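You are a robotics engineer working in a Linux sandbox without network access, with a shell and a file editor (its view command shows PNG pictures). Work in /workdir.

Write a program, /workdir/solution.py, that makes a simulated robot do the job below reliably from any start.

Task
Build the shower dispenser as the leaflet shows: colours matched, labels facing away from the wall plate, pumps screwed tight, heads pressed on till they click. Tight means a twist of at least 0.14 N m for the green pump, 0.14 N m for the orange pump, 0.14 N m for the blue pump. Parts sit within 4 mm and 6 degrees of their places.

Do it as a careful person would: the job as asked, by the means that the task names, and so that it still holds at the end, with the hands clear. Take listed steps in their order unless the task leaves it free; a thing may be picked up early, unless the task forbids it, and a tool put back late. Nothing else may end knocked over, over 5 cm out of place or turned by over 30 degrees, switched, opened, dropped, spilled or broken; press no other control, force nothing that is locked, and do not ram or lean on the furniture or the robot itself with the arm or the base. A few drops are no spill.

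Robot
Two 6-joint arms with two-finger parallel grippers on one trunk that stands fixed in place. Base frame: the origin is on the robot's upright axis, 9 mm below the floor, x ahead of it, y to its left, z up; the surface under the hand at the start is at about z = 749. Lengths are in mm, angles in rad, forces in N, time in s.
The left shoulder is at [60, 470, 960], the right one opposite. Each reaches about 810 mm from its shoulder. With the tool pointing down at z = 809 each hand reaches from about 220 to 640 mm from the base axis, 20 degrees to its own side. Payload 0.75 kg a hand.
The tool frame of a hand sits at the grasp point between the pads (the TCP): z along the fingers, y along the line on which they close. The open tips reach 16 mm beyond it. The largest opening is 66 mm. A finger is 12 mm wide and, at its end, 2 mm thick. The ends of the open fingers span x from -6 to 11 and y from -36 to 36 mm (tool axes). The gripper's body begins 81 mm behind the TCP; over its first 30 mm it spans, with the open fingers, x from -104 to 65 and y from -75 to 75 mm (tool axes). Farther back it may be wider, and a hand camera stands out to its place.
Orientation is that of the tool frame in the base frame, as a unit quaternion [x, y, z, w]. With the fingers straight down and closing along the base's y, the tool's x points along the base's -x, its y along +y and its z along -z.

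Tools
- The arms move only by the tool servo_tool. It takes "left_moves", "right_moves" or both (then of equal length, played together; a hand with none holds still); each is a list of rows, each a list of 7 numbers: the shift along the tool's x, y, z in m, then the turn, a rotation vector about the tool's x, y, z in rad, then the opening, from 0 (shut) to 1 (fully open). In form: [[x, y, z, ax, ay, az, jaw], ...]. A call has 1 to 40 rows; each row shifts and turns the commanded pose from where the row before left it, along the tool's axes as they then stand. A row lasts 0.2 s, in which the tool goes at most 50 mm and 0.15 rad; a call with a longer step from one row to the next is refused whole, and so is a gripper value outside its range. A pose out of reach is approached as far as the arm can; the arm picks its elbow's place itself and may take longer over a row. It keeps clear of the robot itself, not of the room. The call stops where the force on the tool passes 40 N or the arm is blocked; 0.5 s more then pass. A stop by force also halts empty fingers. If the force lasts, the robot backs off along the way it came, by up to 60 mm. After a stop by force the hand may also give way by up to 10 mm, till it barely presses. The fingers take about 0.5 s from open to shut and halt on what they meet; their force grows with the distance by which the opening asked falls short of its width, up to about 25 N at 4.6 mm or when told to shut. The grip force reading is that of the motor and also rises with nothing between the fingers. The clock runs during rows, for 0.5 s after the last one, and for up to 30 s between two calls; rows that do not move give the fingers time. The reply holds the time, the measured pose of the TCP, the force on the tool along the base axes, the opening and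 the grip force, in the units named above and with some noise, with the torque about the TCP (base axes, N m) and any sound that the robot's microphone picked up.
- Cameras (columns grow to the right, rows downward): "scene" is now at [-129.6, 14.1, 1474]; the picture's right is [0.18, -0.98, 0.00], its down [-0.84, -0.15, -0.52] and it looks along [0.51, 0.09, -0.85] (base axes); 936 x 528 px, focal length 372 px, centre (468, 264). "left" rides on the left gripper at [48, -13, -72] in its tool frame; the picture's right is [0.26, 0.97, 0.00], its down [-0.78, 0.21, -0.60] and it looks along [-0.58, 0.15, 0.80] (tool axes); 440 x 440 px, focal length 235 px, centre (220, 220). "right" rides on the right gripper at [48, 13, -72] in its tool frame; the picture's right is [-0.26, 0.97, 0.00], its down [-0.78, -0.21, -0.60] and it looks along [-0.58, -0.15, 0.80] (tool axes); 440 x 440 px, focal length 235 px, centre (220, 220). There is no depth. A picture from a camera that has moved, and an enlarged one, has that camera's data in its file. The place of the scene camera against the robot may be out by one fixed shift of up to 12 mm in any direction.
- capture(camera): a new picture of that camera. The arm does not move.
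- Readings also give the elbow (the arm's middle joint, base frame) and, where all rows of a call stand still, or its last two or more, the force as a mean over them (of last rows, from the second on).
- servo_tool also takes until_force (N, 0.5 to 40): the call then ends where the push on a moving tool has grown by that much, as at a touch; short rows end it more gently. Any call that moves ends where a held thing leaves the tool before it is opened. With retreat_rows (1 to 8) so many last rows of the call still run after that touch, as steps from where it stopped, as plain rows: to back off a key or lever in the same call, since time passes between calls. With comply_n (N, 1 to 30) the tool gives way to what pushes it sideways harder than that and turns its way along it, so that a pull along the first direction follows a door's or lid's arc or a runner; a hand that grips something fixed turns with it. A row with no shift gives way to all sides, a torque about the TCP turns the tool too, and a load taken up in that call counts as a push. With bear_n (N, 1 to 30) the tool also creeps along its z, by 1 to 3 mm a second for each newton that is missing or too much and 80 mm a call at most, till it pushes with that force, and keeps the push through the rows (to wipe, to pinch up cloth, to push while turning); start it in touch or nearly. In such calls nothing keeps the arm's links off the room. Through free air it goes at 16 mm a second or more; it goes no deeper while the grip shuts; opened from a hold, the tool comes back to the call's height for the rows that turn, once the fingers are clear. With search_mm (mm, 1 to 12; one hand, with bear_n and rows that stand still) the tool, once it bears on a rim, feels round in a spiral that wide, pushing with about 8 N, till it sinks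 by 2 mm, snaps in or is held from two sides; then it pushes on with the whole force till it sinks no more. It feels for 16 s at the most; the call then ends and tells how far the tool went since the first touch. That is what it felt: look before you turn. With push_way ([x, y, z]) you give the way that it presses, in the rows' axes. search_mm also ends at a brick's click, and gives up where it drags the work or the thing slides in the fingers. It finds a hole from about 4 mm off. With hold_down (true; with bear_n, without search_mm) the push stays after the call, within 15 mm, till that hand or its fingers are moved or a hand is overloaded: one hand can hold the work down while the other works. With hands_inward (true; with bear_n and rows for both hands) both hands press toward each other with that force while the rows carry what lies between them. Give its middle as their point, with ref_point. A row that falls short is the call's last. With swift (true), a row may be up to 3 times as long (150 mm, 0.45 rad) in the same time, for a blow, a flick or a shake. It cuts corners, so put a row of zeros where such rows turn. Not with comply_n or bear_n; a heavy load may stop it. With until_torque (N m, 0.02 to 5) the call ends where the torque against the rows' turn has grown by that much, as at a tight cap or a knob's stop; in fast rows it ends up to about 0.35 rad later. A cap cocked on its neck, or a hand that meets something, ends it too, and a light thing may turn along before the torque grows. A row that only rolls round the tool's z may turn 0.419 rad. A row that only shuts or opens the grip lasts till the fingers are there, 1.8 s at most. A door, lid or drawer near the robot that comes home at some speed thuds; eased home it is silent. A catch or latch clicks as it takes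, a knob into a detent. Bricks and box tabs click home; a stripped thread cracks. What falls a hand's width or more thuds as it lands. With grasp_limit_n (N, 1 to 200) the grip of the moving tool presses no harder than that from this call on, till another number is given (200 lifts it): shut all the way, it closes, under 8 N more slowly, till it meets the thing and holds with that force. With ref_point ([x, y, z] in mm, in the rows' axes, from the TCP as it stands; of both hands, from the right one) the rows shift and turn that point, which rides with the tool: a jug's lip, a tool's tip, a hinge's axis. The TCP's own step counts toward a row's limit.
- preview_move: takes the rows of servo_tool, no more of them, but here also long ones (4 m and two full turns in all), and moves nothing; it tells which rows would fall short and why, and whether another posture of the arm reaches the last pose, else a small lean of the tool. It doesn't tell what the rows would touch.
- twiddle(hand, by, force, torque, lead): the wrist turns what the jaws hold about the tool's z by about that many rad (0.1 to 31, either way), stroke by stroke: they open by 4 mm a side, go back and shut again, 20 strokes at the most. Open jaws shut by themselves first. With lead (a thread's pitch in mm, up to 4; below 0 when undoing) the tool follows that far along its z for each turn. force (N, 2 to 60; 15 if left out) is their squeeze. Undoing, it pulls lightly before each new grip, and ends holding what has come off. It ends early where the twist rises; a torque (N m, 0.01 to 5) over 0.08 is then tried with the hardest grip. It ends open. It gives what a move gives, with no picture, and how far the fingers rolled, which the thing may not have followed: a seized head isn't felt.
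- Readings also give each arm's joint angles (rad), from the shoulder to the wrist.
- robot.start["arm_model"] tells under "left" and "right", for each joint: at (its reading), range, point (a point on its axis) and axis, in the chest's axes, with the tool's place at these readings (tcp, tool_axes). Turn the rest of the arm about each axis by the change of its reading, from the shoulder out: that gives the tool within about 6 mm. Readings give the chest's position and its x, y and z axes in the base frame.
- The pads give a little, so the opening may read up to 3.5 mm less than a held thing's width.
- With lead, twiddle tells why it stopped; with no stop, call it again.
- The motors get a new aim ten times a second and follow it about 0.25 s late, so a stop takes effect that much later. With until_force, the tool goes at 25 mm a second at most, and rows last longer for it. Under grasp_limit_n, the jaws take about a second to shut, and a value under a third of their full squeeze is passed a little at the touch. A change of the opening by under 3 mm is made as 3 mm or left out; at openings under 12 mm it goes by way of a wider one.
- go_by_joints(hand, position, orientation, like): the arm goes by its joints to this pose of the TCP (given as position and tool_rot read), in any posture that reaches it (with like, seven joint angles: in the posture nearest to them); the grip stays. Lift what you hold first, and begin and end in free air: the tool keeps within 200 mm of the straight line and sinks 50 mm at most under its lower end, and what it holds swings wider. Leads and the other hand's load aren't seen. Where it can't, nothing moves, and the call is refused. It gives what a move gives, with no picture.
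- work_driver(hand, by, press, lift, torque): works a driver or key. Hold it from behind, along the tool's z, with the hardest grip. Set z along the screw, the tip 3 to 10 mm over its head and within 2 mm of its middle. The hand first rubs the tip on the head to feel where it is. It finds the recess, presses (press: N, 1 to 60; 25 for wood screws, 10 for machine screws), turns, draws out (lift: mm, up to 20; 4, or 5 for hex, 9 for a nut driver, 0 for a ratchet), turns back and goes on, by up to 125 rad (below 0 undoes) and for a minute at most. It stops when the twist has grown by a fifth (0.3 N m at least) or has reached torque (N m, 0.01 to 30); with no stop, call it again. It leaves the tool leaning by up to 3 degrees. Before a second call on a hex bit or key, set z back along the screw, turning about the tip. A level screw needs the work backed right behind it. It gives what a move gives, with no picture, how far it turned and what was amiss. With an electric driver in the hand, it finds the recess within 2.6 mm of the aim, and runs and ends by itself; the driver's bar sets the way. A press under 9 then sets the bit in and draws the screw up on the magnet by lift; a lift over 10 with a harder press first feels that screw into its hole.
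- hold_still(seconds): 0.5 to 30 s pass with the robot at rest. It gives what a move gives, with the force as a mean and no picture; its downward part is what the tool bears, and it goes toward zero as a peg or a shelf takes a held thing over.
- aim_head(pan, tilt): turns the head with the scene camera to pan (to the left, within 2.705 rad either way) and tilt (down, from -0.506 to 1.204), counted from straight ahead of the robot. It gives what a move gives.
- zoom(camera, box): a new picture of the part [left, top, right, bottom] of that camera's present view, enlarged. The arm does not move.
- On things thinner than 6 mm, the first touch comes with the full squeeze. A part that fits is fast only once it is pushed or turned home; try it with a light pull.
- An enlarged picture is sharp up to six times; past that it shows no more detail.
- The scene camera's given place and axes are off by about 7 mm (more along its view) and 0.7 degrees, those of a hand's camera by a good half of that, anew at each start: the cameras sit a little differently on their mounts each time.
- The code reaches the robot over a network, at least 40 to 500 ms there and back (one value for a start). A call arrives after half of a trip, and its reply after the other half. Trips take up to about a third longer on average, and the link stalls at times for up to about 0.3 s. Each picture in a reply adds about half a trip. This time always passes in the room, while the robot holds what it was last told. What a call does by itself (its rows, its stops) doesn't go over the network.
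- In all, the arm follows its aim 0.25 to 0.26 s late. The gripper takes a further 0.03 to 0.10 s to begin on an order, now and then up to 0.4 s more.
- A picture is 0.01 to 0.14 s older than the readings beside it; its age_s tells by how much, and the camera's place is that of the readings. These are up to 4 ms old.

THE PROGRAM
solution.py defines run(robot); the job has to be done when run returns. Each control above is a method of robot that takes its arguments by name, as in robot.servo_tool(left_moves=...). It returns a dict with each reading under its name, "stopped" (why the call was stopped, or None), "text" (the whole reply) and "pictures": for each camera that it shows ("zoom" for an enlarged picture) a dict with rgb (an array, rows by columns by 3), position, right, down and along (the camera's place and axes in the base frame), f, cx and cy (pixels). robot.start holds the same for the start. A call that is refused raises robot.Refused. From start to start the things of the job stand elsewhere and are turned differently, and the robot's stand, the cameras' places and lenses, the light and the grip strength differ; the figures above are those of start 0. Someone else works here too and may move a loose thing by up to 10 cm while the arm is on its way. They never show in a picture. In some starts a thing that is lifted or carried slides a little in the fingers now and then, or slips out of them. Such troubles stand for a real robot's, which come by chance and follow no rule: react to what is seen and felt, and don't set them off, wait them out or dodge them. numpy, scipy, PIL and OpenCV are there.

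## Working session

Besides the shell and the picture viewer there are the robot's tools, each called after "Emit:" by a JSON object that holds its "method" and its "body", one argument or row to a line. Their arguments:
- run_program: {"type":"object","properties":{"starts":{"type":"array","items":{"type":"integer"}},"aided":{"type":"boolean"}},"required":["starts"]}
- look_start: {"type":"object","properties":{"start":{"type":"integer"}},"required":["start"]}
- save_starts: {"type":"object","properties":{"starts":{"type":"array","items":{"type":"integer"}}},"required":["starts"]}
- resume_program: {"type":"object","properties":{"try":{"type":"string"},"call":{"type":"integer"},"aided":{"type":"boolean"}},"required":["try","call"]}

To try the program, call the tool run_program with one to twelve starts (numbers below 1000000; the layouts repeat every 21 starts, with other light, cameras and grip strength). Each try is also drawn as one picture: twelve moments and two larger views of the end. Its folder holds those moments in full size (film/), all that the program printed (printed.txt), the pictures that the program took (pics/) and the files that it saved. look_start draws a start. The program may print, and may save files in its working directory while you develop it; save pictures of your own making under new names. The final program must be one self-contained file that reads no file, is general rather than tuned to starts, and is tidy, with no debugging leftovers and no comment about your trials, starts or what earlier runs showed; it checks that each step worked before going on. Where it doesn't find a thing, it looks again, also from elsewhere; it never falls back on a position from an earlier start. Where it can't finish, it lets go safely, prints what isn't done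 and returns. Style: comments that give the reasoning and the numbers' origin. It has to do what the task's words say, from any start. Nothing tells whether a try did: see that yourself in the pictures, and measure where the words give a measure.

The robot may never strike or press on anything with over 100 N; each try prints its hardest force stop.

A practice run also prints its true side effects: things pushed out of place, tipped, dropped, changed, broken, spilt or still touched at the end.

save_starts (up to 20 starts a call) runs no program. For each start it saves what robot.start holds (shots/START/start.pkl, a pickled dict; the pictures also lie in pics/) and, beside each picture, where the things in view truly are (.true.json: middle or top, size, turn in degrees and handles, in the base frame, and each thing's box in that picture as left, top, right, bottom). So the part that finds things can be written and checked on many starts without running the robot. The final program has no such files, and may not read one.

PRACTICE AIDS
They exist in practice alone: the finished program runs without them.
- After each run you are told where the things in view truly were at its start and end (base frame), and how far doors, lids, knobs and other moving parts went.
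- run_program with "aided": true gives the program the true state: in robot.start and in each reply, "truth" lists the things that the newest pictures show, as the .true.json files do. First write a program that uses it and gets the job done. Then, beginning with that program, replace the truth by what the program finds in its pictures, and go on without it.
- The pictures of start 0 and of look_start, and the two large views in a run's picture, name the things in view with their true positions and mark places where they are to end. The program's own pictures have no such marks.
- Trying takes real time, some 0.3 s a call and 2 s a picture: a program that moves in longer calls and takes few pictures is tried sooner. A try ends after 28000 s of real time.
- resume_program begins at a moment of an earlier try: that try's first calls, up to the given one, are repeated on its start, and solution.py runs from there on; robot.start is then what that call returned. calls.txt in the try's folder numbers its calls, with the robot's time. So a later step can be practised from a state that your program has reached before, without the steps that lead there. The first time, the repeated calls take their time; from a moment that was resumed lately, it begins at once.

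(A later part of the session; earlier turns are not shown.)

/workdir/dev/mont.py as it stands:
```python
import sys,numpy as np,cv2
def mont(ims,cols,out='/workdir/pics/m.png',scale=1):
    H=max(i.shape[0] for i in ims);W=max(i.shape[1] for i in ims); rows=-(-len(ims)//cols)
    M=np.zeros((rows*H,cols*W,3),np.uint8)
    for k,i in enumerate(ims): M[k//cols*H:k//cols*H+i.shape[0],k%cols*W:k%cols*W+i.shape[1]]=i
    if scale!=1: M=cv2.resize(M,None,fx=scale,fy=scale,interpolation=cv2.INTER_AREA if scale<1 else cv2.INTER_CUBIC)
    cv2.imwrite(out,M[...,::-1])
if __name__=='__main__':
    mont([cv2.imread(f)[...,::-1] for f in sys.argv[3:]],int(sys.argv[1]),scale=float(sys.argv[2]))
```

```bash
cd /workdir && cat src/30_vision.py src/40_kinematics.py
```

```text
# ---------------------------------------------------------------------------------------------
# Fitting a shape to a picture. Poses here are in the camera's frame: x right, y down, z along.
# ---------------------------------------------------------------------------------------------

BRIGHT, GREY = 0, 4  # picture signals besides the three colours, which keep their own numbers
# How much bluer than the beige table each colourless material looks (log of blue over yellow).
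# Shadows and glints hardly change this, which makes it the best sign of metal and white parts.
GREYNESS = np.array([0, 0, 0, 0, 0.07, 0.14, 0.03, 0])
EDGE_SLOPE = np.array([0.04, 0.035, 0.05, 0.05, 0.009])  # change per pixel that counts as half an edge
DICE = np.random.default_rng(0)


class Picture:
    """A picture in units of the table's colour, which takes out exposure and colour cast."""

    def __init__(self, balanced, focal, centre):
        self.focal, self.centre = focal, np.array(centre) - 0.5
        self.size = np.array(balanced.shape[1::-1])
        r, g, b = cv2.split(cv2.GaussianBlur(balanced, (0, 0), 0.8) + np.float32(0.04))
        level = (r + g + b) / 3
        grey = np.clip(cv2.GaussianBlur(np.log(2 * b / (r + g)), (0, 0), 0.6), -0.1, 0.3)
        self.signals = [np.log(level), g - (r + b) / 2, r - g, b - (r + g) / 2, grey]
        self.label = np.full(level.shape, TABLE, np.uint8)
        self.label[grey > 0.04] = WHITE
        self.label[grey > 0.10] = METAL
        self.label[(level < 0.33) | ((level < 0.58) & (grey > 0.05))] = BLACK
        self.label[(g > 1.15 * r + 0.03) & (g > 1.04 * b + 0.01)] = GREEN
        self.label[(r > 1.2 * g + 0.04) & (g > 1.05 * b)] = ORANGE
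        self.label[(b > 1.45 * r + 0.05) & (b > 1.2 * g + 0.02)] = BLUE
        self._responses = {}

    def pixels(self, points):
        return points[..., :2] / np.maximum(points[..., 2:], 1) * self.focal + self.centre

    def rays(self, pixels):
        return unit(np.c_[(pixels - self.centre) / self.focal, np.ones(len(pixels))])

    def label_at(self, pixels):
        """What each pixel shows; beyond the picture's rim it counts as hidden, like the robot's black."""
        whole = np.rint(pixels).astype(int)
        inside = np.clip(whole, 0, self.size - 1)
        return np.where((whole == inside).all(-1), self.label[inside[..., 1], inside[..., 0]], BLACK)

    def response(self, signal, octant):
        """How clearly (0 to 255) a signal steps up in one of eight directions, at every pixel."""
        if signal not in self._responses:
            gx, gy = (cv2.Sobel(self.signals[signal], cv2.CV_32F, k, 1 - k, scale=1 / 8) for k in (1, 0))
            scale = 255 / (gx * gx + gy * gy + np.float32(EDGE_SLOPE[signal] ** 2))
            near = np.ones((5, 5), np.uint8)
            if signal in COLOURS:
                own = (self.label == signal).astype(np.uint8)
                scale *= cv2.morphologyEx(own, cv2.MORPH_GRADIENT, near)
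            else:
                scale *= cv2.erode((self.label != BLACK).astype(np.uint8), near)
            along = [gx * float(np.cos(a)) + gy * float(np.sin(a)) for a in full_circle(8)]
            self._responses[signal] = [
                (np.maximum(along[k] ** 2 - along[k - 2] ** 2 / 2, 0) * scale
                 * ((along[k] > 0) | (signal == BRIGHT))).astype(np.uint8) for k in range(8)]
        return self._responses[signal][octant]


def cast_scene(items, rays):
    """Distance, material, face and item number that each ray meets among (shape, pose) items."""
    depth = np.full(len(rays), FAR)
    material, face, owner = np.full(len(rays), TABLE), np.full(len(rays), -1), np.full(len(rays), -1)
    for number, (shape, T) in enumerate(items):
        middle = carry(T, shape.middle)
        near = np.flatnonzero(middle @ middle - (rays @ middle) ** 2 < shape.reach ** 2)
        if len(near):
            d, m, f = shape.cast(inverse(T)[:3, 3], rays[near] @ T[:3, :3])
            first = d < depth[near]
            hit = near[first]
            depth[hit], material[hit], face[hit], owner[hit] = d[first], m[first], f[first], number
    return depth, material, face, owner


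class Outline:
    """The edge samples of a shape that should show, with the step in the picture that each expects."""

    def __init__(self, picture, shape, T, others=()):
        self.picture = picture
        points, tangents = carry(T, shape.points), shape.tangents @ T[:3, :3].T
        graze = np.clip(1 - (shape.radii / np.linalg.norm(points, axis=1)) ** 2, 0.01, 1)[:, None]
        points = points * graze + unit(np.cross(tangents, points)) * shape.radii[:, None] * np.sqrt(graze)
        pixels = picture.pixels(points)
        framed = (points[:, 2] > 20) & ((pixels > 3) & (pixels < picture.size - 4)).all(1)
        points, radii = points[framed], shape.radii[framed]
        normals = unit(np.cross(tangents[framed], points))

        # A ray just to either side of a sample tells whether it is in view and parts two surfaces.
        gap = np.maximum(0.7, 0.8 * points[:, 2:] / picture.focal)
        rays = unit(np.vstack([points - gap * normals, points + gap * normals]))
        depth, material, face, owner = (a.reshape(2, -1) for a in cast_scene([(shape, T), *others], rays))
        behind, slack = depth - np.linalg.norm(points, axis=1), 6 * gap[:, 0] + abs(radii) / 2
        in_view = ((owner == 0) & (abs(behind) < slack)).any(0) & ((owner == 0) | (behind > -slack)).all(0)
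        fold = (abs(depth[0] - depth[1]) > slack) | (owner[0] != owner[1]) | ((face[0] != face[1]) & (radii == 0))
        keep = in_view & (material != BLACK).all(0) & ((material[0] != material[1]) | (fold & (material[0] <= WHITE)))

        points, (a, b) = points[keep], material[:, keep]
        self.pixels, self.normals = picture.pixels(points), unit(normals[keep, :2])
        self.scale = picture.focal / points[:, 2]  # pixels per mm
        self.colours = np.where(material[:, keep] <= BLUE, material[:, keep], TABLE)
        cases = [a == b, self.colours[1] > 0, self.colours[0] > 0]
        self.signal = np.select(cases, [BRIGHT, b, a], GREY)
        self.sign = np.select(cases, [1, 1, -1], np.sign(GREYNESS[b] - GREYNESS[a]))
        self.trust = np.select([a == b, (a == METAL_SIDE) | (b == METAL_SIDE), self.signal == GREY], [0.3, 0.4, 0.7], 1)
        # How far each sample moves in the picture (u and v) with a twist of the shape.
        rows = np.concatenate([np.tile(np.eye(2), (len(points), 1, 1)), -(points[:, :2] / points[:, 2:])[..., None]], 2)
        rows = rows @ T[:3, :3] * self.scale[:, None, None]
        self.motion = np.concatenate([rows, np.cross(carry(inverse(T), points)[:, None], rows)], 2)

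    def __len__(self):
        return len(self.pixels)

    def steps(self, reach):
        """Offsets along each sample's normal at which a fitting step lies, and how well it fits (0 to 1)."""
        offsets = np.arange(-reach - 3, reach + 4)
        line = self.pixels[:, None] + offsets[:, None] * self.normals[:, None]
        profile = np.zeros(line.shape[:2])
        for signal, aside in itertools.product(np.unique(self.signal), (-1.5, 0, 1.5)):
            own = self.signal == signal
            at = (line[own] + aside * (self.normals[own, None, ::-1] * (1, -1))).astype(np.float32)
            profile[own] += cv2.remap(self.picture.signals[signal], at, None, cv2.INTER_LINEAR) / 3
        slope = (profile[:, 3:-1] - profile[:, 1:-3]) / 2 * self.sign[:, None]
        slope = np.where((self.signal == BRIGHT)[:, None], abs(slope), slope)
        before, here, after = slope[:, :-2], slope[:, 1:-1], slope[:, 2:]
        peak = (here >= before) & (here > after) & (here > 0)
        fine = np.where(peak, (after - before) / (2 * np.maximum(2 * here - before - after, 1e-9)), 0)
        label = self.picture.label_at(line)
        label = np.where((label == WHITE) | (label == METAL), TABLE, label)
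        sides = (label[:, :-6] == self.colours[0][:, None]) & (label[:, 6:] == self.colours[1][:, None])
        return offsets[3:-3] + fine, peak * sides * here ** 2 / (here ** 2 + EDGE_SLOPE[self.signal, None] ** 2)

    def uncovered(self):
        """Which samples have no black of the robot beside them."""
        beside = self.pixels + np.array([-3, 3])[:, None, None] * self.normals
        return (self.picture.label_at(beside) != BLACK).all(0)


class EdgeField:
    """Edge responses in a window of a picture, widened by a tolerance, for scoring many guesses at once."""

    def __init__(self, picture, low, high, tolerance):
        self.picture, self.tolerance, self.maps = picture, max(1, int(round(tolerance))), {}
        self.low = np.clip(low, 0, picture.size - 3).astype(int)
        self.high = np.clip(high, self.low + 3, picture.size).astype(int)

    def _map(self, signal, octant):
        if (signal, octant) not in self.maps:
            window = self.picture.response(signal, octant)[self.low[1]:self.high[1], self.low[0]:self.high[0]]
            width = 2 * self.tolerance + 1
            wide = cv2.blur(cv2.dilate(window, np.ones((width, width), np.uint8)), (width, width))
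            self.maps[signal, octant] = np.pad(wide, 1)
        return self.maps[signal, octant]

    def score(self, outline, displacements):
        """Summed response for each guess; displacements is guesses x (samples or 1) x 2, in pixels."""
        way = outline.normals * outline.sign[:, None]
        keys = outline.signal * 8 + np.rint(np.arctan2(way[:, 1], way[:, 0]) * 4 / np.pi).astype(int) % 8
        at = np.clip((displacements + (outline.pixels - self.low + 1.5)).astype(np.int32), 0, self.high - self.low + 1)
        total = np.zeros(len(at))
        for key in np.unique(keys):
            own = keys == key
            total += self._map(*divmod(key, 8))[at[:, own, 1], at[:, own, 0]] @ outline.trust[own]
        return total / 255


class Fit:
    """The pose near a guess, within its covariance, at which a shape's outline meets the picture's edges.

    quality (0 to 1) is the share of the outline that was met, less any wrong colour inside it, and
    seen is the length of outline that could be judged. info and pull are the evidence in information
    form, for the twist from the guess.
    """

    def __init__(self, picture, shape, guess, covariance, others):
        self.picture, self.shape, self.guess, self.others = picture, shape, guess, others
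        self.covariance = covariance + np.diag([1e-3] * 3 + [1e-7] * 3)
        self.twist, self.quality, self.seen = np.zeros(6), 0.0, 0.0
        if self._search() and self._refine():
            self.quality *= self._colour_agreement() ** 2

    @property
    def pose(self):
        return self.guess @ from_twist(self.twist)

    def _outline(self):
        outline = Outline(self.picture, self.shape, self.pose, self.others)
        return outline if len(outline) >= 10 else None

    def _search(self):
        """Draws guesses from an ever narrower cloud until the edges are within a pixel or two."""
        root, inverse_covariance = np.linalg.cholesky(self.covariance) * 1.3, np.linalg.inv(self.covariance)
        while outline := self._outline():
            blur = np.sqrt(((outline.motion @ root) ** 2).sum(2).mean())
            if blur < max(1.5, 0.4 * outline.scale.mean()):
                return True
            changes = np.vstack([np.zeros(6), DICE.normal(size=(700, 6)) @ root.T])
            field = EdgeField(self.picture, outline.pixels.min(0) - 4 * blur, outline.pixels.max(0) + 4 * blur,
                              min(0.35 * blur, 5 * outline.scale.mean()))
            score = field.score(outline, np.tensordot(changes, outline.motion, (1, 2))) / outline.trust.sum()
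            twists = self.twist + changes
            self.twist = twists[np.argmax(score - 0.002 * (twists @ inverse_covariance * twists).sum(1))]
            root = root * 0.45
        return False

    def _refine(self):
        """Least squares on the nearest fitting steps, with a narrowing tolerance against false ones."""
        prior = np.linalg.inv(self.covariance)
        for widths in ((5, 4, 3), (2.5, 2, 1.5), (1.3, 1.2, 1.2)):
            outline = self._outline()
            if not outline:
                return False
            noise = np.hypot(0.45, 0.15 * outline.scale)  # half a pixel, and the models' own 0.15 mm
            offsets, strength = outline.steps(int(2 * widths[0] * noise.mean()) + 1)
            rows = (outline.normals[..., None] * outline.motion).sum(1) / noise[:, None]
            offsets, change = offsets / noise[:, None], np.zeros(6)
            for width in widths:
                match = strength * np.exp(-((offsets - (rows @ change)[:, None]) / width) ** 2 / 2)
                target = (match * offsets).sum(1) / (match.sum(1) + 1e-9)
                weight = outline.trust * match.sum(1) / (match.sum(1) + 0.1)
                # Neighbouring samples err together, so a whole outline counts as 40 measurements at most.
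                weighted = rows.T * weight / (1 + weight.sum() / 40)
                self.info = weighted @ rows
                self.pull = weighted @ target + self.info @ self.twist
                change = np.linalg.solve(self.info + prior, self.pull) - self.twist
            self.twist = self.twist + change
        judged = outline.uncovered() | (weight > 0.5 * outline.trust)
        self.seen = outline.trust[judged].sum() * min(self.shape.spacing, 4)
        self.quality = weight[judged].sum() / (outline.trust[judged].sum() + 1)
        return True

    def _colour_agreement(self):
        """Share of the shape's area that shows the colour it should; this tells which way a label faces."""
        corners = np.clip(self.picture.pixels(carry(self.pose, self.shape.corners)), 0, self.picture.size - 1)
        pixels = grid(*np.linspace(corners.min(0), corners.max(0), 28).T)
        _, material, _, owner = cast_scene([(self.shape, self.pose), *self.others], self.picture.rays(pixels))
        label = self.picture.label_at(pixels)
        judged = (owner == 0) & (label != BLACK)
        agree = np.where(material <= BLUE, label == material, ~np.isin(label, list(COLOURS)))
        return agree[judged].mean() if judged.any() else 0.0


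# ---------------------------------------------------------------------------------------------
# Arm kinematics. Link lengths and joint ranges are those of robot.start["arm_model"], whose third
# joint is a dummy; the six others are waist, shoulder, elbow, forearm roll, wrist pitch and roll.
# ---------------------------------------------------------------------------------------------

UPPER_ARM, UPPER_ARM_KINK, FOREARM, HAND = 305.85, 0.19596, 300.0, 199.8
# The ranges keep a margin, and keep the elbow and the wrist bent, away from their singular postures.
JOINT_LOW = np.array([-1.3, -1.1, 0.42, -2.8, 0.25, -2.92])
JOINT_HIGH = np.array([1.6, 1.17, 2.9, 2.8, 2.12, 2.92])


def chain(side, q):
    """Points and axes of the six joints, and the tool's pose, by the nominal model (side: right 1, left -1)."""
    waist = shift(60, -470 * side, 960) @ turn("z", side * q[0])
    elbow = waist @ turn("y", q[1] + UPPER_ARM_KINK) @ shift(z=UPPER_ARM) @ turn("y", q[2] - UPPER_ARM_KINK)
    wrist = elbow @ shift(z=FOREARM) @ turn("z", side * q[3])
    tool = wrist @ turn("y", q[4]) @ turn("z", side * q[5]) @ shift(z=HAND)
    points = np.array([T[:3, 3] for T in (waist, waist, elbow, wrist, wrist, wrist)])
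    axes = np.array([side * waist[:3, 2], waist[:3, 1], waist[:3, 1],
                     side * wrist[:3, 2], wrist[:3, 1], side * tool[:3, 2]])
    return points, axes, tool


def joints_for(side, tools):
    """Joint angles for tool poses (one or an array) by the nominal model; out of reach, the elbow is straight."""
    wrist = tools[..., :3, 3] - HAND * tools[..., :3, 2] - (60, -470 * side, 960)
    span = np.linalg.norm(wrist, axis=-1)
    waist = np.arctan2(wrist[..., 1], wrist[..., 0])
    lift = np.arccos(np.clip((UPPER_ARM ** 2 + span ** 2 - FOREARM ** 2) / (2 * UPPER_ARM * span), -1, 1))
    bend = np.arccos(np.clip((span ** 2 - UPPER_ARM ** 2 - FOREARM ** 2) / (2 * UPPER_ARM * FOREARM), -1, 1))
    shoulder = np.arccos(wrist[..., 2] / span) - lift
    cw, sw, cp, sp = (f(a)[..., None] for a in (waist, shoulder + bend) for f in (np.cos, np.sin))
    outward = cw * tools[..., 0, :3] + sw * tools[..., 1, :3]
    x = cp * outward - sp * tools[..., 2, :3]
    y = cw * tools[..., 1, :3] - sw * tools[..., 0, :3]
    z = sp * outward + cp * tools[..., 2, :3]
    return np.stack([side * waist, shoulder - UPPER_ARM_KINK, bend + UPPER_ARM_KINK,
                     side * np.arctan2(y[..., 2], x[..., 2]), np.arccos(np.clip(z[..., 2], -1, 1)),
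                     side * np.arctan2(z[..., 1], -z[..., 0])], -1)


def within_range(q):
    return ((q > JOINT_LOW) & (q < JOINT_HIGH)).all(-1)


def weight_torques(side, q):
    """Torque (N m) of the arm's own weight on each joint, taking 0.8 kg for each of its three links."""
    points, axes, tool = chain(side, q)
    middles = ((points[1] + points[2]) / 2, (points[2] + points[3]) / 2, carry(tool, (-10, 0, -110)))
    torques = np.zeros(6)
    for middle, joints in zip(middles, (2, 3, 6)):
        arm = (middle - points) / 1000
        torques[:joints] += 7.8 * (arm[:, 0] * axes[:, 1] - arm[:, 1] * axes[:, 0])[:joints]
    return torques
```

```bash
cd /workdir && cat src/50_world.py src/55_parts.py; cat dev/lib.py
```

```text
# ---------------------------------------------------------------------------------------------
# The map: one Kalman filter over the parts' poses and the errors of arms and cameras.
# Its frame is the base frame, levelled with the table.
# ---------------------------------------------------------------------------------------------

FREE = 1e3  # a standard deviation that leaves a direction open


class Filter:
    """Holds the joint covariance; each node keeps its own mean and owns a slice of the state."""

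    SIZE = 168  # two arms of 30 numbers, and 6 each for the scene camera, the table and 16 things

    def __init__(self):
        self.nodes, self.used, self.covariance = [], 0, np.zeros((self.SIZE, self.SIZE))

    def add(self, node, sigma):
        node.slot = slice(self.used, self.used + len(sigma))
        node.rows = np.eye(self.SIZE)[node.slot]
        self.covariance[node.slot, node.slot] = np.diag(np.square(sigma))
        self.used += len(sigma)
        self.nodes.append(node)

    def doubt(self, rows):
        return rows @ self.covariance @ rows.T

    def update(self, rows, info, pull):
        """Takes in evidence, in information form, on the six quantities rows @ state."""
        gain = self.covariance @ rows.T @ np.linalg.inv(np.eye(6) + info @ self.doubt(rows))
        self.covariance -= gain @ info @ rows @ self.covariance
        self.covariance = (self.covariance + self.covariance.T) / 2
        for node in self.nodes:
            node.nudge(gain[node.slot] @ pull)

    def redefine(self, slot, rows):
        """From now on the state's slot stands for rows @ state."""
        change = np.eye(self.SIZE)
        change[slot] = rows
        self.covariance = change @ self.covariance @ change.T

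    def loosen(self, nodes, sigma):
        """The nodes may have moved as one body, by sigma along and about the map's axes at the first."""
        first = nodes[0].pose
        rows = sum(node.rows.T @ adjoint(inverse(node.pose) @ first) for node in nodes)
        self.covariance += rows @ spread(first, sigma) @ rows.T

    def pin(self, node, reference, wanted, sigma):
        """The node is at this pose in the reference's frame, within sigma along and about that frame's axes."""
        T, rows = relative(node, reference)
        axes = upright_axes(T) / sigma
        self.update(rows, axes @ axes.T, axes @ axes.T @ to_twist(inverse(T) @ wanted))


def relative(node, reference):
    """Pose of a node in another's frame, and the rows that give its error twist from the state."""
    (T, rows), (base, base_rows) = node.locate(), reference.locate()
    T = inverse(base) @ T
    return T, rows - adjoint(inverse(T)) @ base_rows


class Body:
    """A node with a pose of its own, in the map or in the hand that holds it."""

    def __init__(self, kalman, local, sigma):
        self.local, self.holder = local, None
        kalman.add(self, sigma)

    def nudge(self, twist):
        self.local = self.local @ from_twist(twist)

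    def locate(self):
        if self.holder is None:
            return self.local, self.rows
        T, rows = self.holder.locate()
        return T @ self.local, self.rows + adjoint(inverse(self.local)) @ rows

    @property
    def pose(self):
        return self.locate()[0]


class ArmModel:
    """Where an arm's tool truly is, given the joint angles that are read.

    The errors are an offset and a give under load for each joint, and a twist of the whole arm. Against
    measured poses these leave about 0.4 mm and 0.1 degrees; that rest, the play, is drawn anew as the arm moves.
    """

    OFFSET, GIVE, BASE, PLAY = (slice(k, k + 6) for k in range(0, 24, 6))
    PLAY_SIGMA = np.array([0.4] * 3 + [0.002] * 3)

    def __init__(self, kalman, side, q):
        self.kalman, self.side, self.q, self.errors = kalman, side, q, np.zeros(24)
        self.shoulder = shift(60, -470 * side, 960)
        self._located = None
        kalman.add(self, np.r_[0.015, 0.02, 0.02, 0.03, 0.03, 0.04, 0, 0.002, 0.004, 0.012, 0.012, 0,
                               [7] * 3, [0.004] * 3, self.PLAY_SIGMA])

    def nudge(self, change):
        self.errors, self._located = self.errors + change, None

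    def _base(self):
        return self.shoulder @ from_twist(self.errors[self.BASE]) @ inverse(self.shoulder)

    def _bend(self, q):
        return self.errors[self.OFFSET] + self.errors[self.GIVE] * weight_torques(self.side, q)

    def true_chain(self, q):
        """True joint points and tool pose at the read angles q."""
        points, _, tool = chain(self.side, q + self._bend(q))
        return carry(self._base(), points), self._base() @ tool @ from_twist(self.errors[self.PLAY])

    def locate(self):
        if self._located is None:
            points, axes, tool = chain(self.side, self.q + self._bend(self.q))
            screws = adjoint(inverse(tool)) @ np.c_[np.cross(points, axes), axes].T
            rows = np.c_[screws, screws * weight_torques(self.side, self.q),
                         adjoint(inverse(tool) @ self.shoulder), np.eye(6)]
            self._located = self.true_chain(self.q)[1], rows @ self.rows
        return self._located

    @property
    def pose(self):
        return self.locate()[0]

    def solve(self, tools):
        """The angles to be read with the tool truly at these poses; for an array, the give is taken as it is now."""
        q = joints_for(self.side, inverse(self._base()) @ tools @ inverse(from_twist(self.errors[self.PLAY])))
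        return q - self._bend(q - self._bend(q) if q.ndim == 1 else self.q)

    def moved_to(self, q):
        kept = np.exp(-np.linalg.norm(q - self.q) / 0.5 - 0.03)
        slot = slice(self.slot.stop - 6, self.slot.stop)
        self.kalman.redefine(slot, kept * self.rows[self.PLAY])
        self.kalman.covariance[slot, slot] += np.diag(self.PLAY_SIGMA ** 2) * (1 - kept ** 2)
        self.errors[self.PLAY] *= kept
        self.q, self._located = q, None


# ---------------------------------------------------------------------------------------------
# The things on the table
# ---------------------------------------------------------------------------------------------

# Standard deviations of a thing's pose about a way of resting, along and about the table's axes.
FLAT = np.array([FREE, FREE, 0.1, 0.001, 0.001, FREE])
PROPPED = np.array([FREE, FREE, 10, 0.2, 0.2, FREE])


def resting(shape, rotation):
    """The shape so turned, with its lowest point on the table."""
    return shift(z=-carry(rotation, shape.skin)[:, 2].min()) @ rotation


class Part(Body):
    """rests lists the ways the part can lie on the table, the usual one first."""

    def __init__(self, kalman, kind, material, shape, rests=(np.eye(4),), anchor=None):
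        super().__init__(kalman, np.eye(4), np.zeros(6))
        self.kind, self.material, self.shape = kind, material, shape
        self.name = f"{COLOURS[material]} {kind}" if material in COLOURS else kind
        self.rests = [resting(shape, rotation) for rotation in rests]
        self.anchor = shape.middle if anchor is None else np.array(anchor)  # the middle of its coloured patch
        self.round = kind in ("collar", "pump")
        self.known = False

    def without_spin(self, covariance):
        """No picture shows a round part's turn about its axis, so that turn is kept as it is."""
        keep = np.r_[np.ones(5), 0 if self.round else 1]
        return covariance * np.outer(keep, keep)


def make_parts(kalman):
    """All things, large before small: what is found early explains the patches that it covers."""
    on_side = [turn("y", np.pi / 2) @ turn("z", a) for a in full_circle(4)]
    parts = [Part(kalman, "bottle", c, bottle_shape(c), [np.eye(4), *on_side]) for c in COLOURS]
    parts += [Part(kalman, "rack", WHITE, rack_shape(), anchor=(0, 0, 130)),
              Part(kalman, "bracket", METAL, bracket_shape()),
              Part(kalman, "plate", METAL, plate_shape())]
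    # A pump lies on its cap and the end of its tube, which slopes it by 0.13 rad.
    parts += [Part(kalman, "pump", c, pump_shape(c), [turn("y", np.pi / 2 - 0.13)], (0, 0, 10)) for c in COLOURS]
    parts += [Part(kalman, "collar", c, collar_shape(c)) for c in COLOURS]
    parts += [Part(kalman, "head", c, head_shape(c)) for c in COLOURS]
    return {(part.kind, part.material): part for part in parts}

import glob,sys,pickle,time,types
sys.path.insert(0,'/workdir/dev')
from mont import mont
TR=[]
def trace(*a): TR.append(a)
for _f in sorted(glob.glob('/workdir/src/*.py')): exec(compile(open(_f).read(),_f,'exec'))
np.set_printoptions(precision=1,suppress=True,linewidth=200)
COL={'shampoo':1,'conditioner':2,'body':3,'green':1,'orange':2,'blue':3,'dispenser':METAL,'neck':METAL}
def tkey(t):
    w=t['name'].split(); return w[-1],(WHITE if w[-1]=='leaflet' else COL[w[0]])
def terr(part,t):
    T=part.pose; c=carry(T,part.shape.middle); return np.r_[c-t['centre'],0 if part.round else (np.degrees(heading(T))-t['yaw']+(90 if part.kind=='plate' else 180))%(180 if part.kind=='plate' else 360)-(90 if part.kind=='plate' else 180),np.degrees(lean(T))-t['tilt']]
def rgb_of(pic):
    L,G,O,B,_=pic.signals; l=np.exp(L); g=l+G*2/3; r=g+O; b=l+B*2/3
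    return np.clip(255*(np.clip(np.dstack([r,g,b])-.04,0,9)*[.56,.54,.49])**.8,0,255).astype(np.uint8)
def overlay(sight,cam,pic,sc=1,parts=None):
    im=cv2.resize(rgb_of(pic),None,fx=sc,fy=sc,interpolation=cv2.INTER_CUBIC)
    for p in parts or sight.known():
        o=Outline(pic,p.shape,inverse(cam.pose)@p.pose,sight._others(cam,p))
        for u,v in (o.pixels+.5)*sc-.5: cv2.circle(im,(int(round(u*8)),int(round(v*8))),6,(255,0,255),-1,cv2.LINE_AA,3)
    return im
class Replay:
    def __init__(s,log): s.log=log; s.i=0; s.start=log[0][2]
    def __getattr__(s,n):
        def f(**k):
            while s.log[s.i][0]!=n: s.i+=1
            s.i+=1; return s.log[s.i-1][2]
        return f
```

```bash
cd /workdir && cat src/60_sight.py
```

```text
# ---------------------------------------------------------------------------------------------
# Looking
# ---------------------------------------------------------------------------------------------

GOOD_FIT = 0.55
DECK = block_shape((-300, -640, 700), (170, 640, 833), BLACK)  # the plate on which the arms stand


def camera_pose(data):
    u, _, v = np.linalg.svd(np.c_[data["right"], data["down"], data["along"]])
    return pose(u @ v, data["position"])


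class Camera(Body):
    def __init__(self, kalman, name, data, local, sigma, holder=None):
        super().__init__(kalman, local, sigma)
        self.name, self.holder = name, holder
        self.focal, self.centre = data["f"], np.array([data["cx"], data["cy"]])
        self.size = np.array(data["rgb"].shape[1::-1])
        self.tint = None  # the table's colour as this camera shows it, at unit brightness

    def pixels(self, points):
        points = carry(inverse(self.pose), points)
        return points[..., :2] / np.maximum(points[..., 2:], 10) * self.focal + self.centre


class Sight:
    """Takes pictures and keeps the map in step with them."""

    def __init__(self, robot, kalman):
        self.robot, self.kalman = robot, kalman
        self.table = Body(kalman, shift(z=741), [0, 0, 10, 0, 0, 0])
        self.parts = make_parts(kalman)
        self.table_rim = None
        self.scene = None

    def known(self):
        return [part for part in self.parts.values() if part.known]

    def on_plane(self, camera, rays, height=0.0):
        """Where rays of a camera meet the level plane at this height above the table."""
        T = camera.pose
        rays = rays @ T[:3, :3].T
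        return T[:3, 3] + rays * (self.table.pose[2, 3] + height - T[2, 3]) / np.minimum(rays[:, 2:], -1e-3)

    def inside_rim(self, points):
        """How far inside the table's rim each point lies."""
        along = unit(np.roll(self.table_rim, -1, 0) - self.table_rim)
        offset = points[..., None, :2] - self.table_rim
        return (along[:, 0] * offset[..., 1] - along[:, 1] * offset[..., 0]).min(-1)

    def _balance(self, camera, data):
        """The picture divided by the table's colour in it."""
        rgb = data["rgb"].astype(np.float32)
        small = cv2.blur(rgb, (5, 5))[2::6, 2::6] + 1
        v, u = grid(np.arange(small.shape[0]), np.arange(small.shape[1])).T * 6 + 2
        x, y, _ = self.on_plane(camera, np.c_[u - data["cx"], v - data["cy"], np.full(len(u), data["f"])]).T
        level = small.mean(2).ravel()
        tints = small.reshape(-1, 3) / level[:, None]
        # In front of the robot, most of what is bright and pale is table.
        likely = (abs(x - 470) < 220) & (abs(y) < 450) & (level > 60) & (np.ptp(tints, axis=1) < 0.6)
        if camera.tint is None:
            camera.tint = np.median(tints[likely], 0)
        alike = (abs(tints - camera.tint).max(1) < 0.025) & (level > 50)
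        if (alike & likely).mean() > 0.15:
            camera.tint = np.median(tints[alike & likely], 0)
        brightness = np.percentile(level[alike], 60) if alike.mean() > 0.03 else 140
        return rgb / (camera.tint * brightness).astype(np.float32)

    def _zoom(self, camera, low, high):
        box = [int(v) for v in (*low, *high)]
        return self.robot.zoom(camera=camera.name, box=box)["pictures"]["zoom"]

    def picture(self, camera, points=None):
        """A new picture, enlarged (five times at most) to frame these points of the map."""
        size = camera.size
        if points is not None:
            pixels = np.clip(camera.pixels(points), 0, camera.size)
            size = camera.size * np.clip(((np.ptp(pixels, axis=0) + 24) / camera.size).max(), 0.2, 1)
        if size[0] > 0.9 * camera.size[0]:
            data = self.robot.capture(camera=camera.name)["pictures"][camera.name]
        else:
            low = np.clip((pixels.min(0) + pixels.max(0) - size) / 2, 0, camera.size - size)
            data = self._zoom(camera, low, low + size)
        return Picture(self._balance(camera, data), data["f"], (data["cx"], data["cy"]))

    def aim_scene_camera(self):
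        """Points the head at the table, once and for all, and finds the table's rim."""
        self.robot.aim_head(pan=0, tilt=0.85)
        data = self.robot.capture(camera="scene")["pictures"]["scene"]
        self.scene = Camera(self.kalman, "scene", data, camera_pose(data), [7, 7, 9, 0.01, 0.01, 0.01])
        picture = Picture(self._balance(self.scene, data), data["f"], (data["cx"], data["cy"]))
        pixels = grid(np.arange(picture.size[1]), np.arange(picture.size[0]))[:, ::-1]
        points = self.on_plane(self.scene, picture.rays(pixels))
        top = (picture.label == TABLE) & (abs(picture.signals[GREY]) < 0.05) & (picture.signals[BRIGHT] > -0.4)
        top &= (points[:, 0] < 800).reshape(top.shape)
        top = cv2.morphologyEx(cv2.medianBlur(top.astype(np.uint8), 3), cv2.MORPH_OPEN, np.ones((5, 5), np.uint8))
        _, patch, stats, _ = cv2.connectedComponentsWithStats(top)
        largest = points[patch.ravel() == 1 + stats[1:, cv2.CC_STAT_AREA].argmax(), :2]
        self.table_rim = cv2.approxPolyDP(cv2.convexHull(largest.astype(np.float32)), 6, True)[:, 0].astype(float)

    def panorama(self):
        """The whole table from the scene camera, put together from six pictures enlarged three times."""
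        camera, tile = self.scene, self.scene.size // 3
        corners = camera.pixels(np.array([(x, y, z) for x, z in ((190, 730), (800, 1020)) for y in (-680, 680)]))
        low, high = np.clip([corners.min(0), corners.max(0) - tile], 0, camera.size - tile)
        origin = np.floor(np.minimum(low, high))
        size = tuple(3 * int(v) for v in np.maximum(low, high) + tile - origin)
        centre = 3 * (camera.centre - origin)
        total = np.zeros((size[1], size[0], 4), np.float32)
        for corner in grid(np.linspace(low[0], high[0], 3), np.linspace(low[1], high[1], 2)):
            data = self._zoom(camera, corner, corner + tile)
            # Weights that fade towards each tile's rim leave no seams to be taken for edges.
            fade = np.outer(*(np.minimum(np.arange(n) + 1, n - np.arange(n)) for n in data["rgb"].shape[:2]))
            layer = np.dstack([self._balance(camera, data) * fade[..., None], fade]).astype(np.float32)
            scale = 3 * camera.focal / data["f"]
            offset = centre - 0.5 - scale * (np.array([data["cx"], data["cy"]]) - 0.5)
            total += cv2.warpAffine(layer, np.c_[np.eye(2) * scale, offset], size)
        return Picture(total[..., :3] / np.maximum(total[..., 3:], 1e-3), 3 * camera.focal, centre)

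    def _others(self, camera, part):
        view = inverse(camera.pose)
        return [(DECK, view)] + [(other.shape, view @ other.pose) for other in self.known() if other is not part]

    def follow(self, camera, picture, part, extra=None):
        """Fits a part near its place in the map, and takes a good fit in. Returns True if it is there,
        False if it clearly is not, and None if the picture cannot tell.

        extra is a further doubt about its pose, which the map takes over only if the part is found.
        """
        guess, rows = relative(part, camera)
        if picture.focal < 0.6 * np.linalg.norm(carry(guess, part.anchor)):
            return None
        added = np.zeros((6, 6)) if extra is None else part.without_spin(spread(part.pose, extra))
        fit = Fit(picture, part.shape, guess, self.kalman.doubt(rows) + added, self._others(camera, part))
        trace("follow", camera, picture, part, fit)
        if fit.seen < 40:
            return None
        if fit.quality < GOOD_FIT:
            return False if fit.quality < 0.25 else None
        self.kalman.covariance[part.slot, part.slot] += added
        self.kalman.update(rows, fit.info, fit.pull)
        return True

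    def follow_all(self, camera, picture):
        return {part: self.follow(camera, picture, part) for part in self.known()}

    def _patches(self, camera, picture, part):
        """Boxes round the patches of the part's material, over the table, that no known thing explains."""
        mask = cv2.morphologyEx((picture.label == part.material).astype(np.uint8), cv2.MORPH_OPEN,
                                np.ones((3, 3), np.uint8))[::2, ::2].copy()
        v, u = np.nonzero(mask)
        rays = picture.rays(2.0 * np.c_[u, v])
        inside = np.maximum(*(self.inside_rim(self.on_plane(camera, rays, h)) for h in (0, part.anchor[2]))) > -40
        mask[v[~inside], u[~inside]] = 0
        v, u, rays = v[inside], u[inside], rays[inside]
        material = cast_scene(self._others(camera, part), rays)[1]
        explained = np.zeros_like(mask)
        explained[v, u] = material == part.material if part.material in COLOURS else material != TABLE
        mask[cv2.dilate(explained, np.ones((5, 5), np.uint8)) > 0] = 0
        mask = cv2.morphologyEx(mask, cv2.MORPH_CLOSE, np.ones((5, 5), np.uint8))
        _, _, stats, middles = cv2.connectedComponentsWithStats(mask)
        distance = np.linalg.norm(self.on_plane(camera, picture.rays(2 * middles)) - camera.pose[:3, 3], axis=1)
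        area = stats[:, cv2.CC_STAT_AREA] * (2 * distance / picture.focal) ** 2
        # A patch under a tenth of the part's usual area is too little to tell what it is.
        least = 40 if part.kind in ("collar", "pump", "head") else 500
        order = [k for k in np.argsort(-area) if k > 0 and area[k] > least][:8]
        return [(2.0 * stats[k, :2], 2.0 * (stats[k, :2] + stats[k, 2:4])) for k in order]

    def _guesses(self, camera, picture, part, rests):
        """For each patch, way of resting and heading: the best place of the part's outline, and its score."""
        view, guesses = inverse(camera.pose), []
        headings = {"collar": 1, "head": 24, "bottle": 24}.get(part.kind, 72)
        for patch, (low, high) in enumerate(self._patches(camera, picture, part)):
            middle = (low + high)[None] / 2
            scale = picture.focal / carry(view, self.on_plane(camera, picture.rays(middle)))[0, 2]
            tolerance = (4 if part.shape.reach > 100 else 2.5) * scale
            half = np.minimum(0.35 * (high - low), 100 * scale) + 0.3 * min(part.shape.reach, 60) * scale
            shifts = grid(*(np.arange(-h, h, max(tolerance, h / 14)) for h in half))
            margin = 2 * part.shape.reach * scale
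            field = EdgeField(picture, low - margin, high + margin, tolerance)
            for rest, angle in itertools.product(rests, full_circle(headings)):
                lying = self.table.pose @ turn("z", angle) @ rest
                anchor, height = carry(lying, part.anchor), carry(rest, part.anchor)[2]

                def placed(pixel):
                    return shift(*self.on_plane(camera, picture.rays(pixel), height)[0] - anchor) @ lying

                outline = Outline(picture, part.shape, view @ placed(middle))
                if len(outline) >= 10:
                    scores = field.score(outline, shifts[:, None]) / (outline.trust.sum() + 5)
                    guesses.append((scores.max(), patch, rest, placed(middle + shifts[scores.argmax()])))
        return sorted(guesses, key=lambda guess: -guess[0])

    def find(self, camera, picture, part, any_rest=False):
        """Searches the whole picture for a part, and enters it in the map if it is there."""
        view, others, tried, best = inverse(camera.pose), self._others(camera, part), [], None
        table, table_rows = relative(self.table, camera)
        for _, patch, rest, T in self._guesses(camera, picture, part, part.rests if any_rest else part.rests[:1]):
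            same_patch = [old for old_patch, old in tried if old_patch == patch]
            if len(same_patch) >= 4 or any(np.linalg.norm(to_twist(inverse(T) @ old)[3:]) < 0.4 for old in same_patch):
                continue
            tried.append((patch, T))
            camera_doubt = self.kalman.doubt(adjoint(inverse(T) @ self.table.pose) @ table_rows)
            for sigma in (PROPPED,) if part.kind == "pump" else (FLAT, PROPPED):
                doubt = spread(T, np.minimum(sigma, [3, 3, 3, 0.15, 0.15, 4 / part.shape.reach]))
                # Along the line of sight only the part's size tells where it is.
                sight = np.r_[unit(inverse(view @ T)[:3, 3]), 0, 0, 0]
                doubt += np.outer(sight, sight) * (camera_doubt[:3, :3].trace() + sigma[2] ** 2)
                doubt[3:, 3:] += camera_doubt[3:, 3:]
                fit = Fit(picture, part.shape, view @ T, part.without_spin(doubt), others)
                merit = fit.quality * fit.seen / (fit.seen + 15) - (0.1 if sigma is PROPPED else 0)
                if fit.quality > GOOD_FIT and fit.seen > 50 and (best is None or merit > best[0]):
                    best = merit, fit, rest, sigma
                trace("find", camera, picture, part, fit)
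                if not 0.2 < fit.quality < 0.75:
                    break
            if len(tried) >= 7:
                break
        if best is None:
            return False
        _, fit, rest, sigma = best
        part.local, part.holder, part.known = camera.pose @ fit.pose, None, True
        self.kalman.redefine(part.slot, 0 * part.rows)
        self.kalman.covariance[part.slot, part.slot] = part.without_spin(np.diag([50.0] * 3 + [0.5] * 3) ** 2)
        self.kalman.update(relative(part, camera)[1], fit.info, fit.pull - fit.info @ fit.twist)
        self.lay(part, rest, sigma)
        trace("found", camera, picture, part, fit)
        return True

    def lay(self, part, rest, sigma):
        """Tells the map that the part rests on the table in this way."""
        T = inverse(self.table.pose) @ part.pose
        wanted = turn("z", heading(T @ inverse(rest))) @ rest
        wanted[:2, 3] = T[:2, 3]
        self.kalman.pin(part, self.table, wanted, sigma)
```

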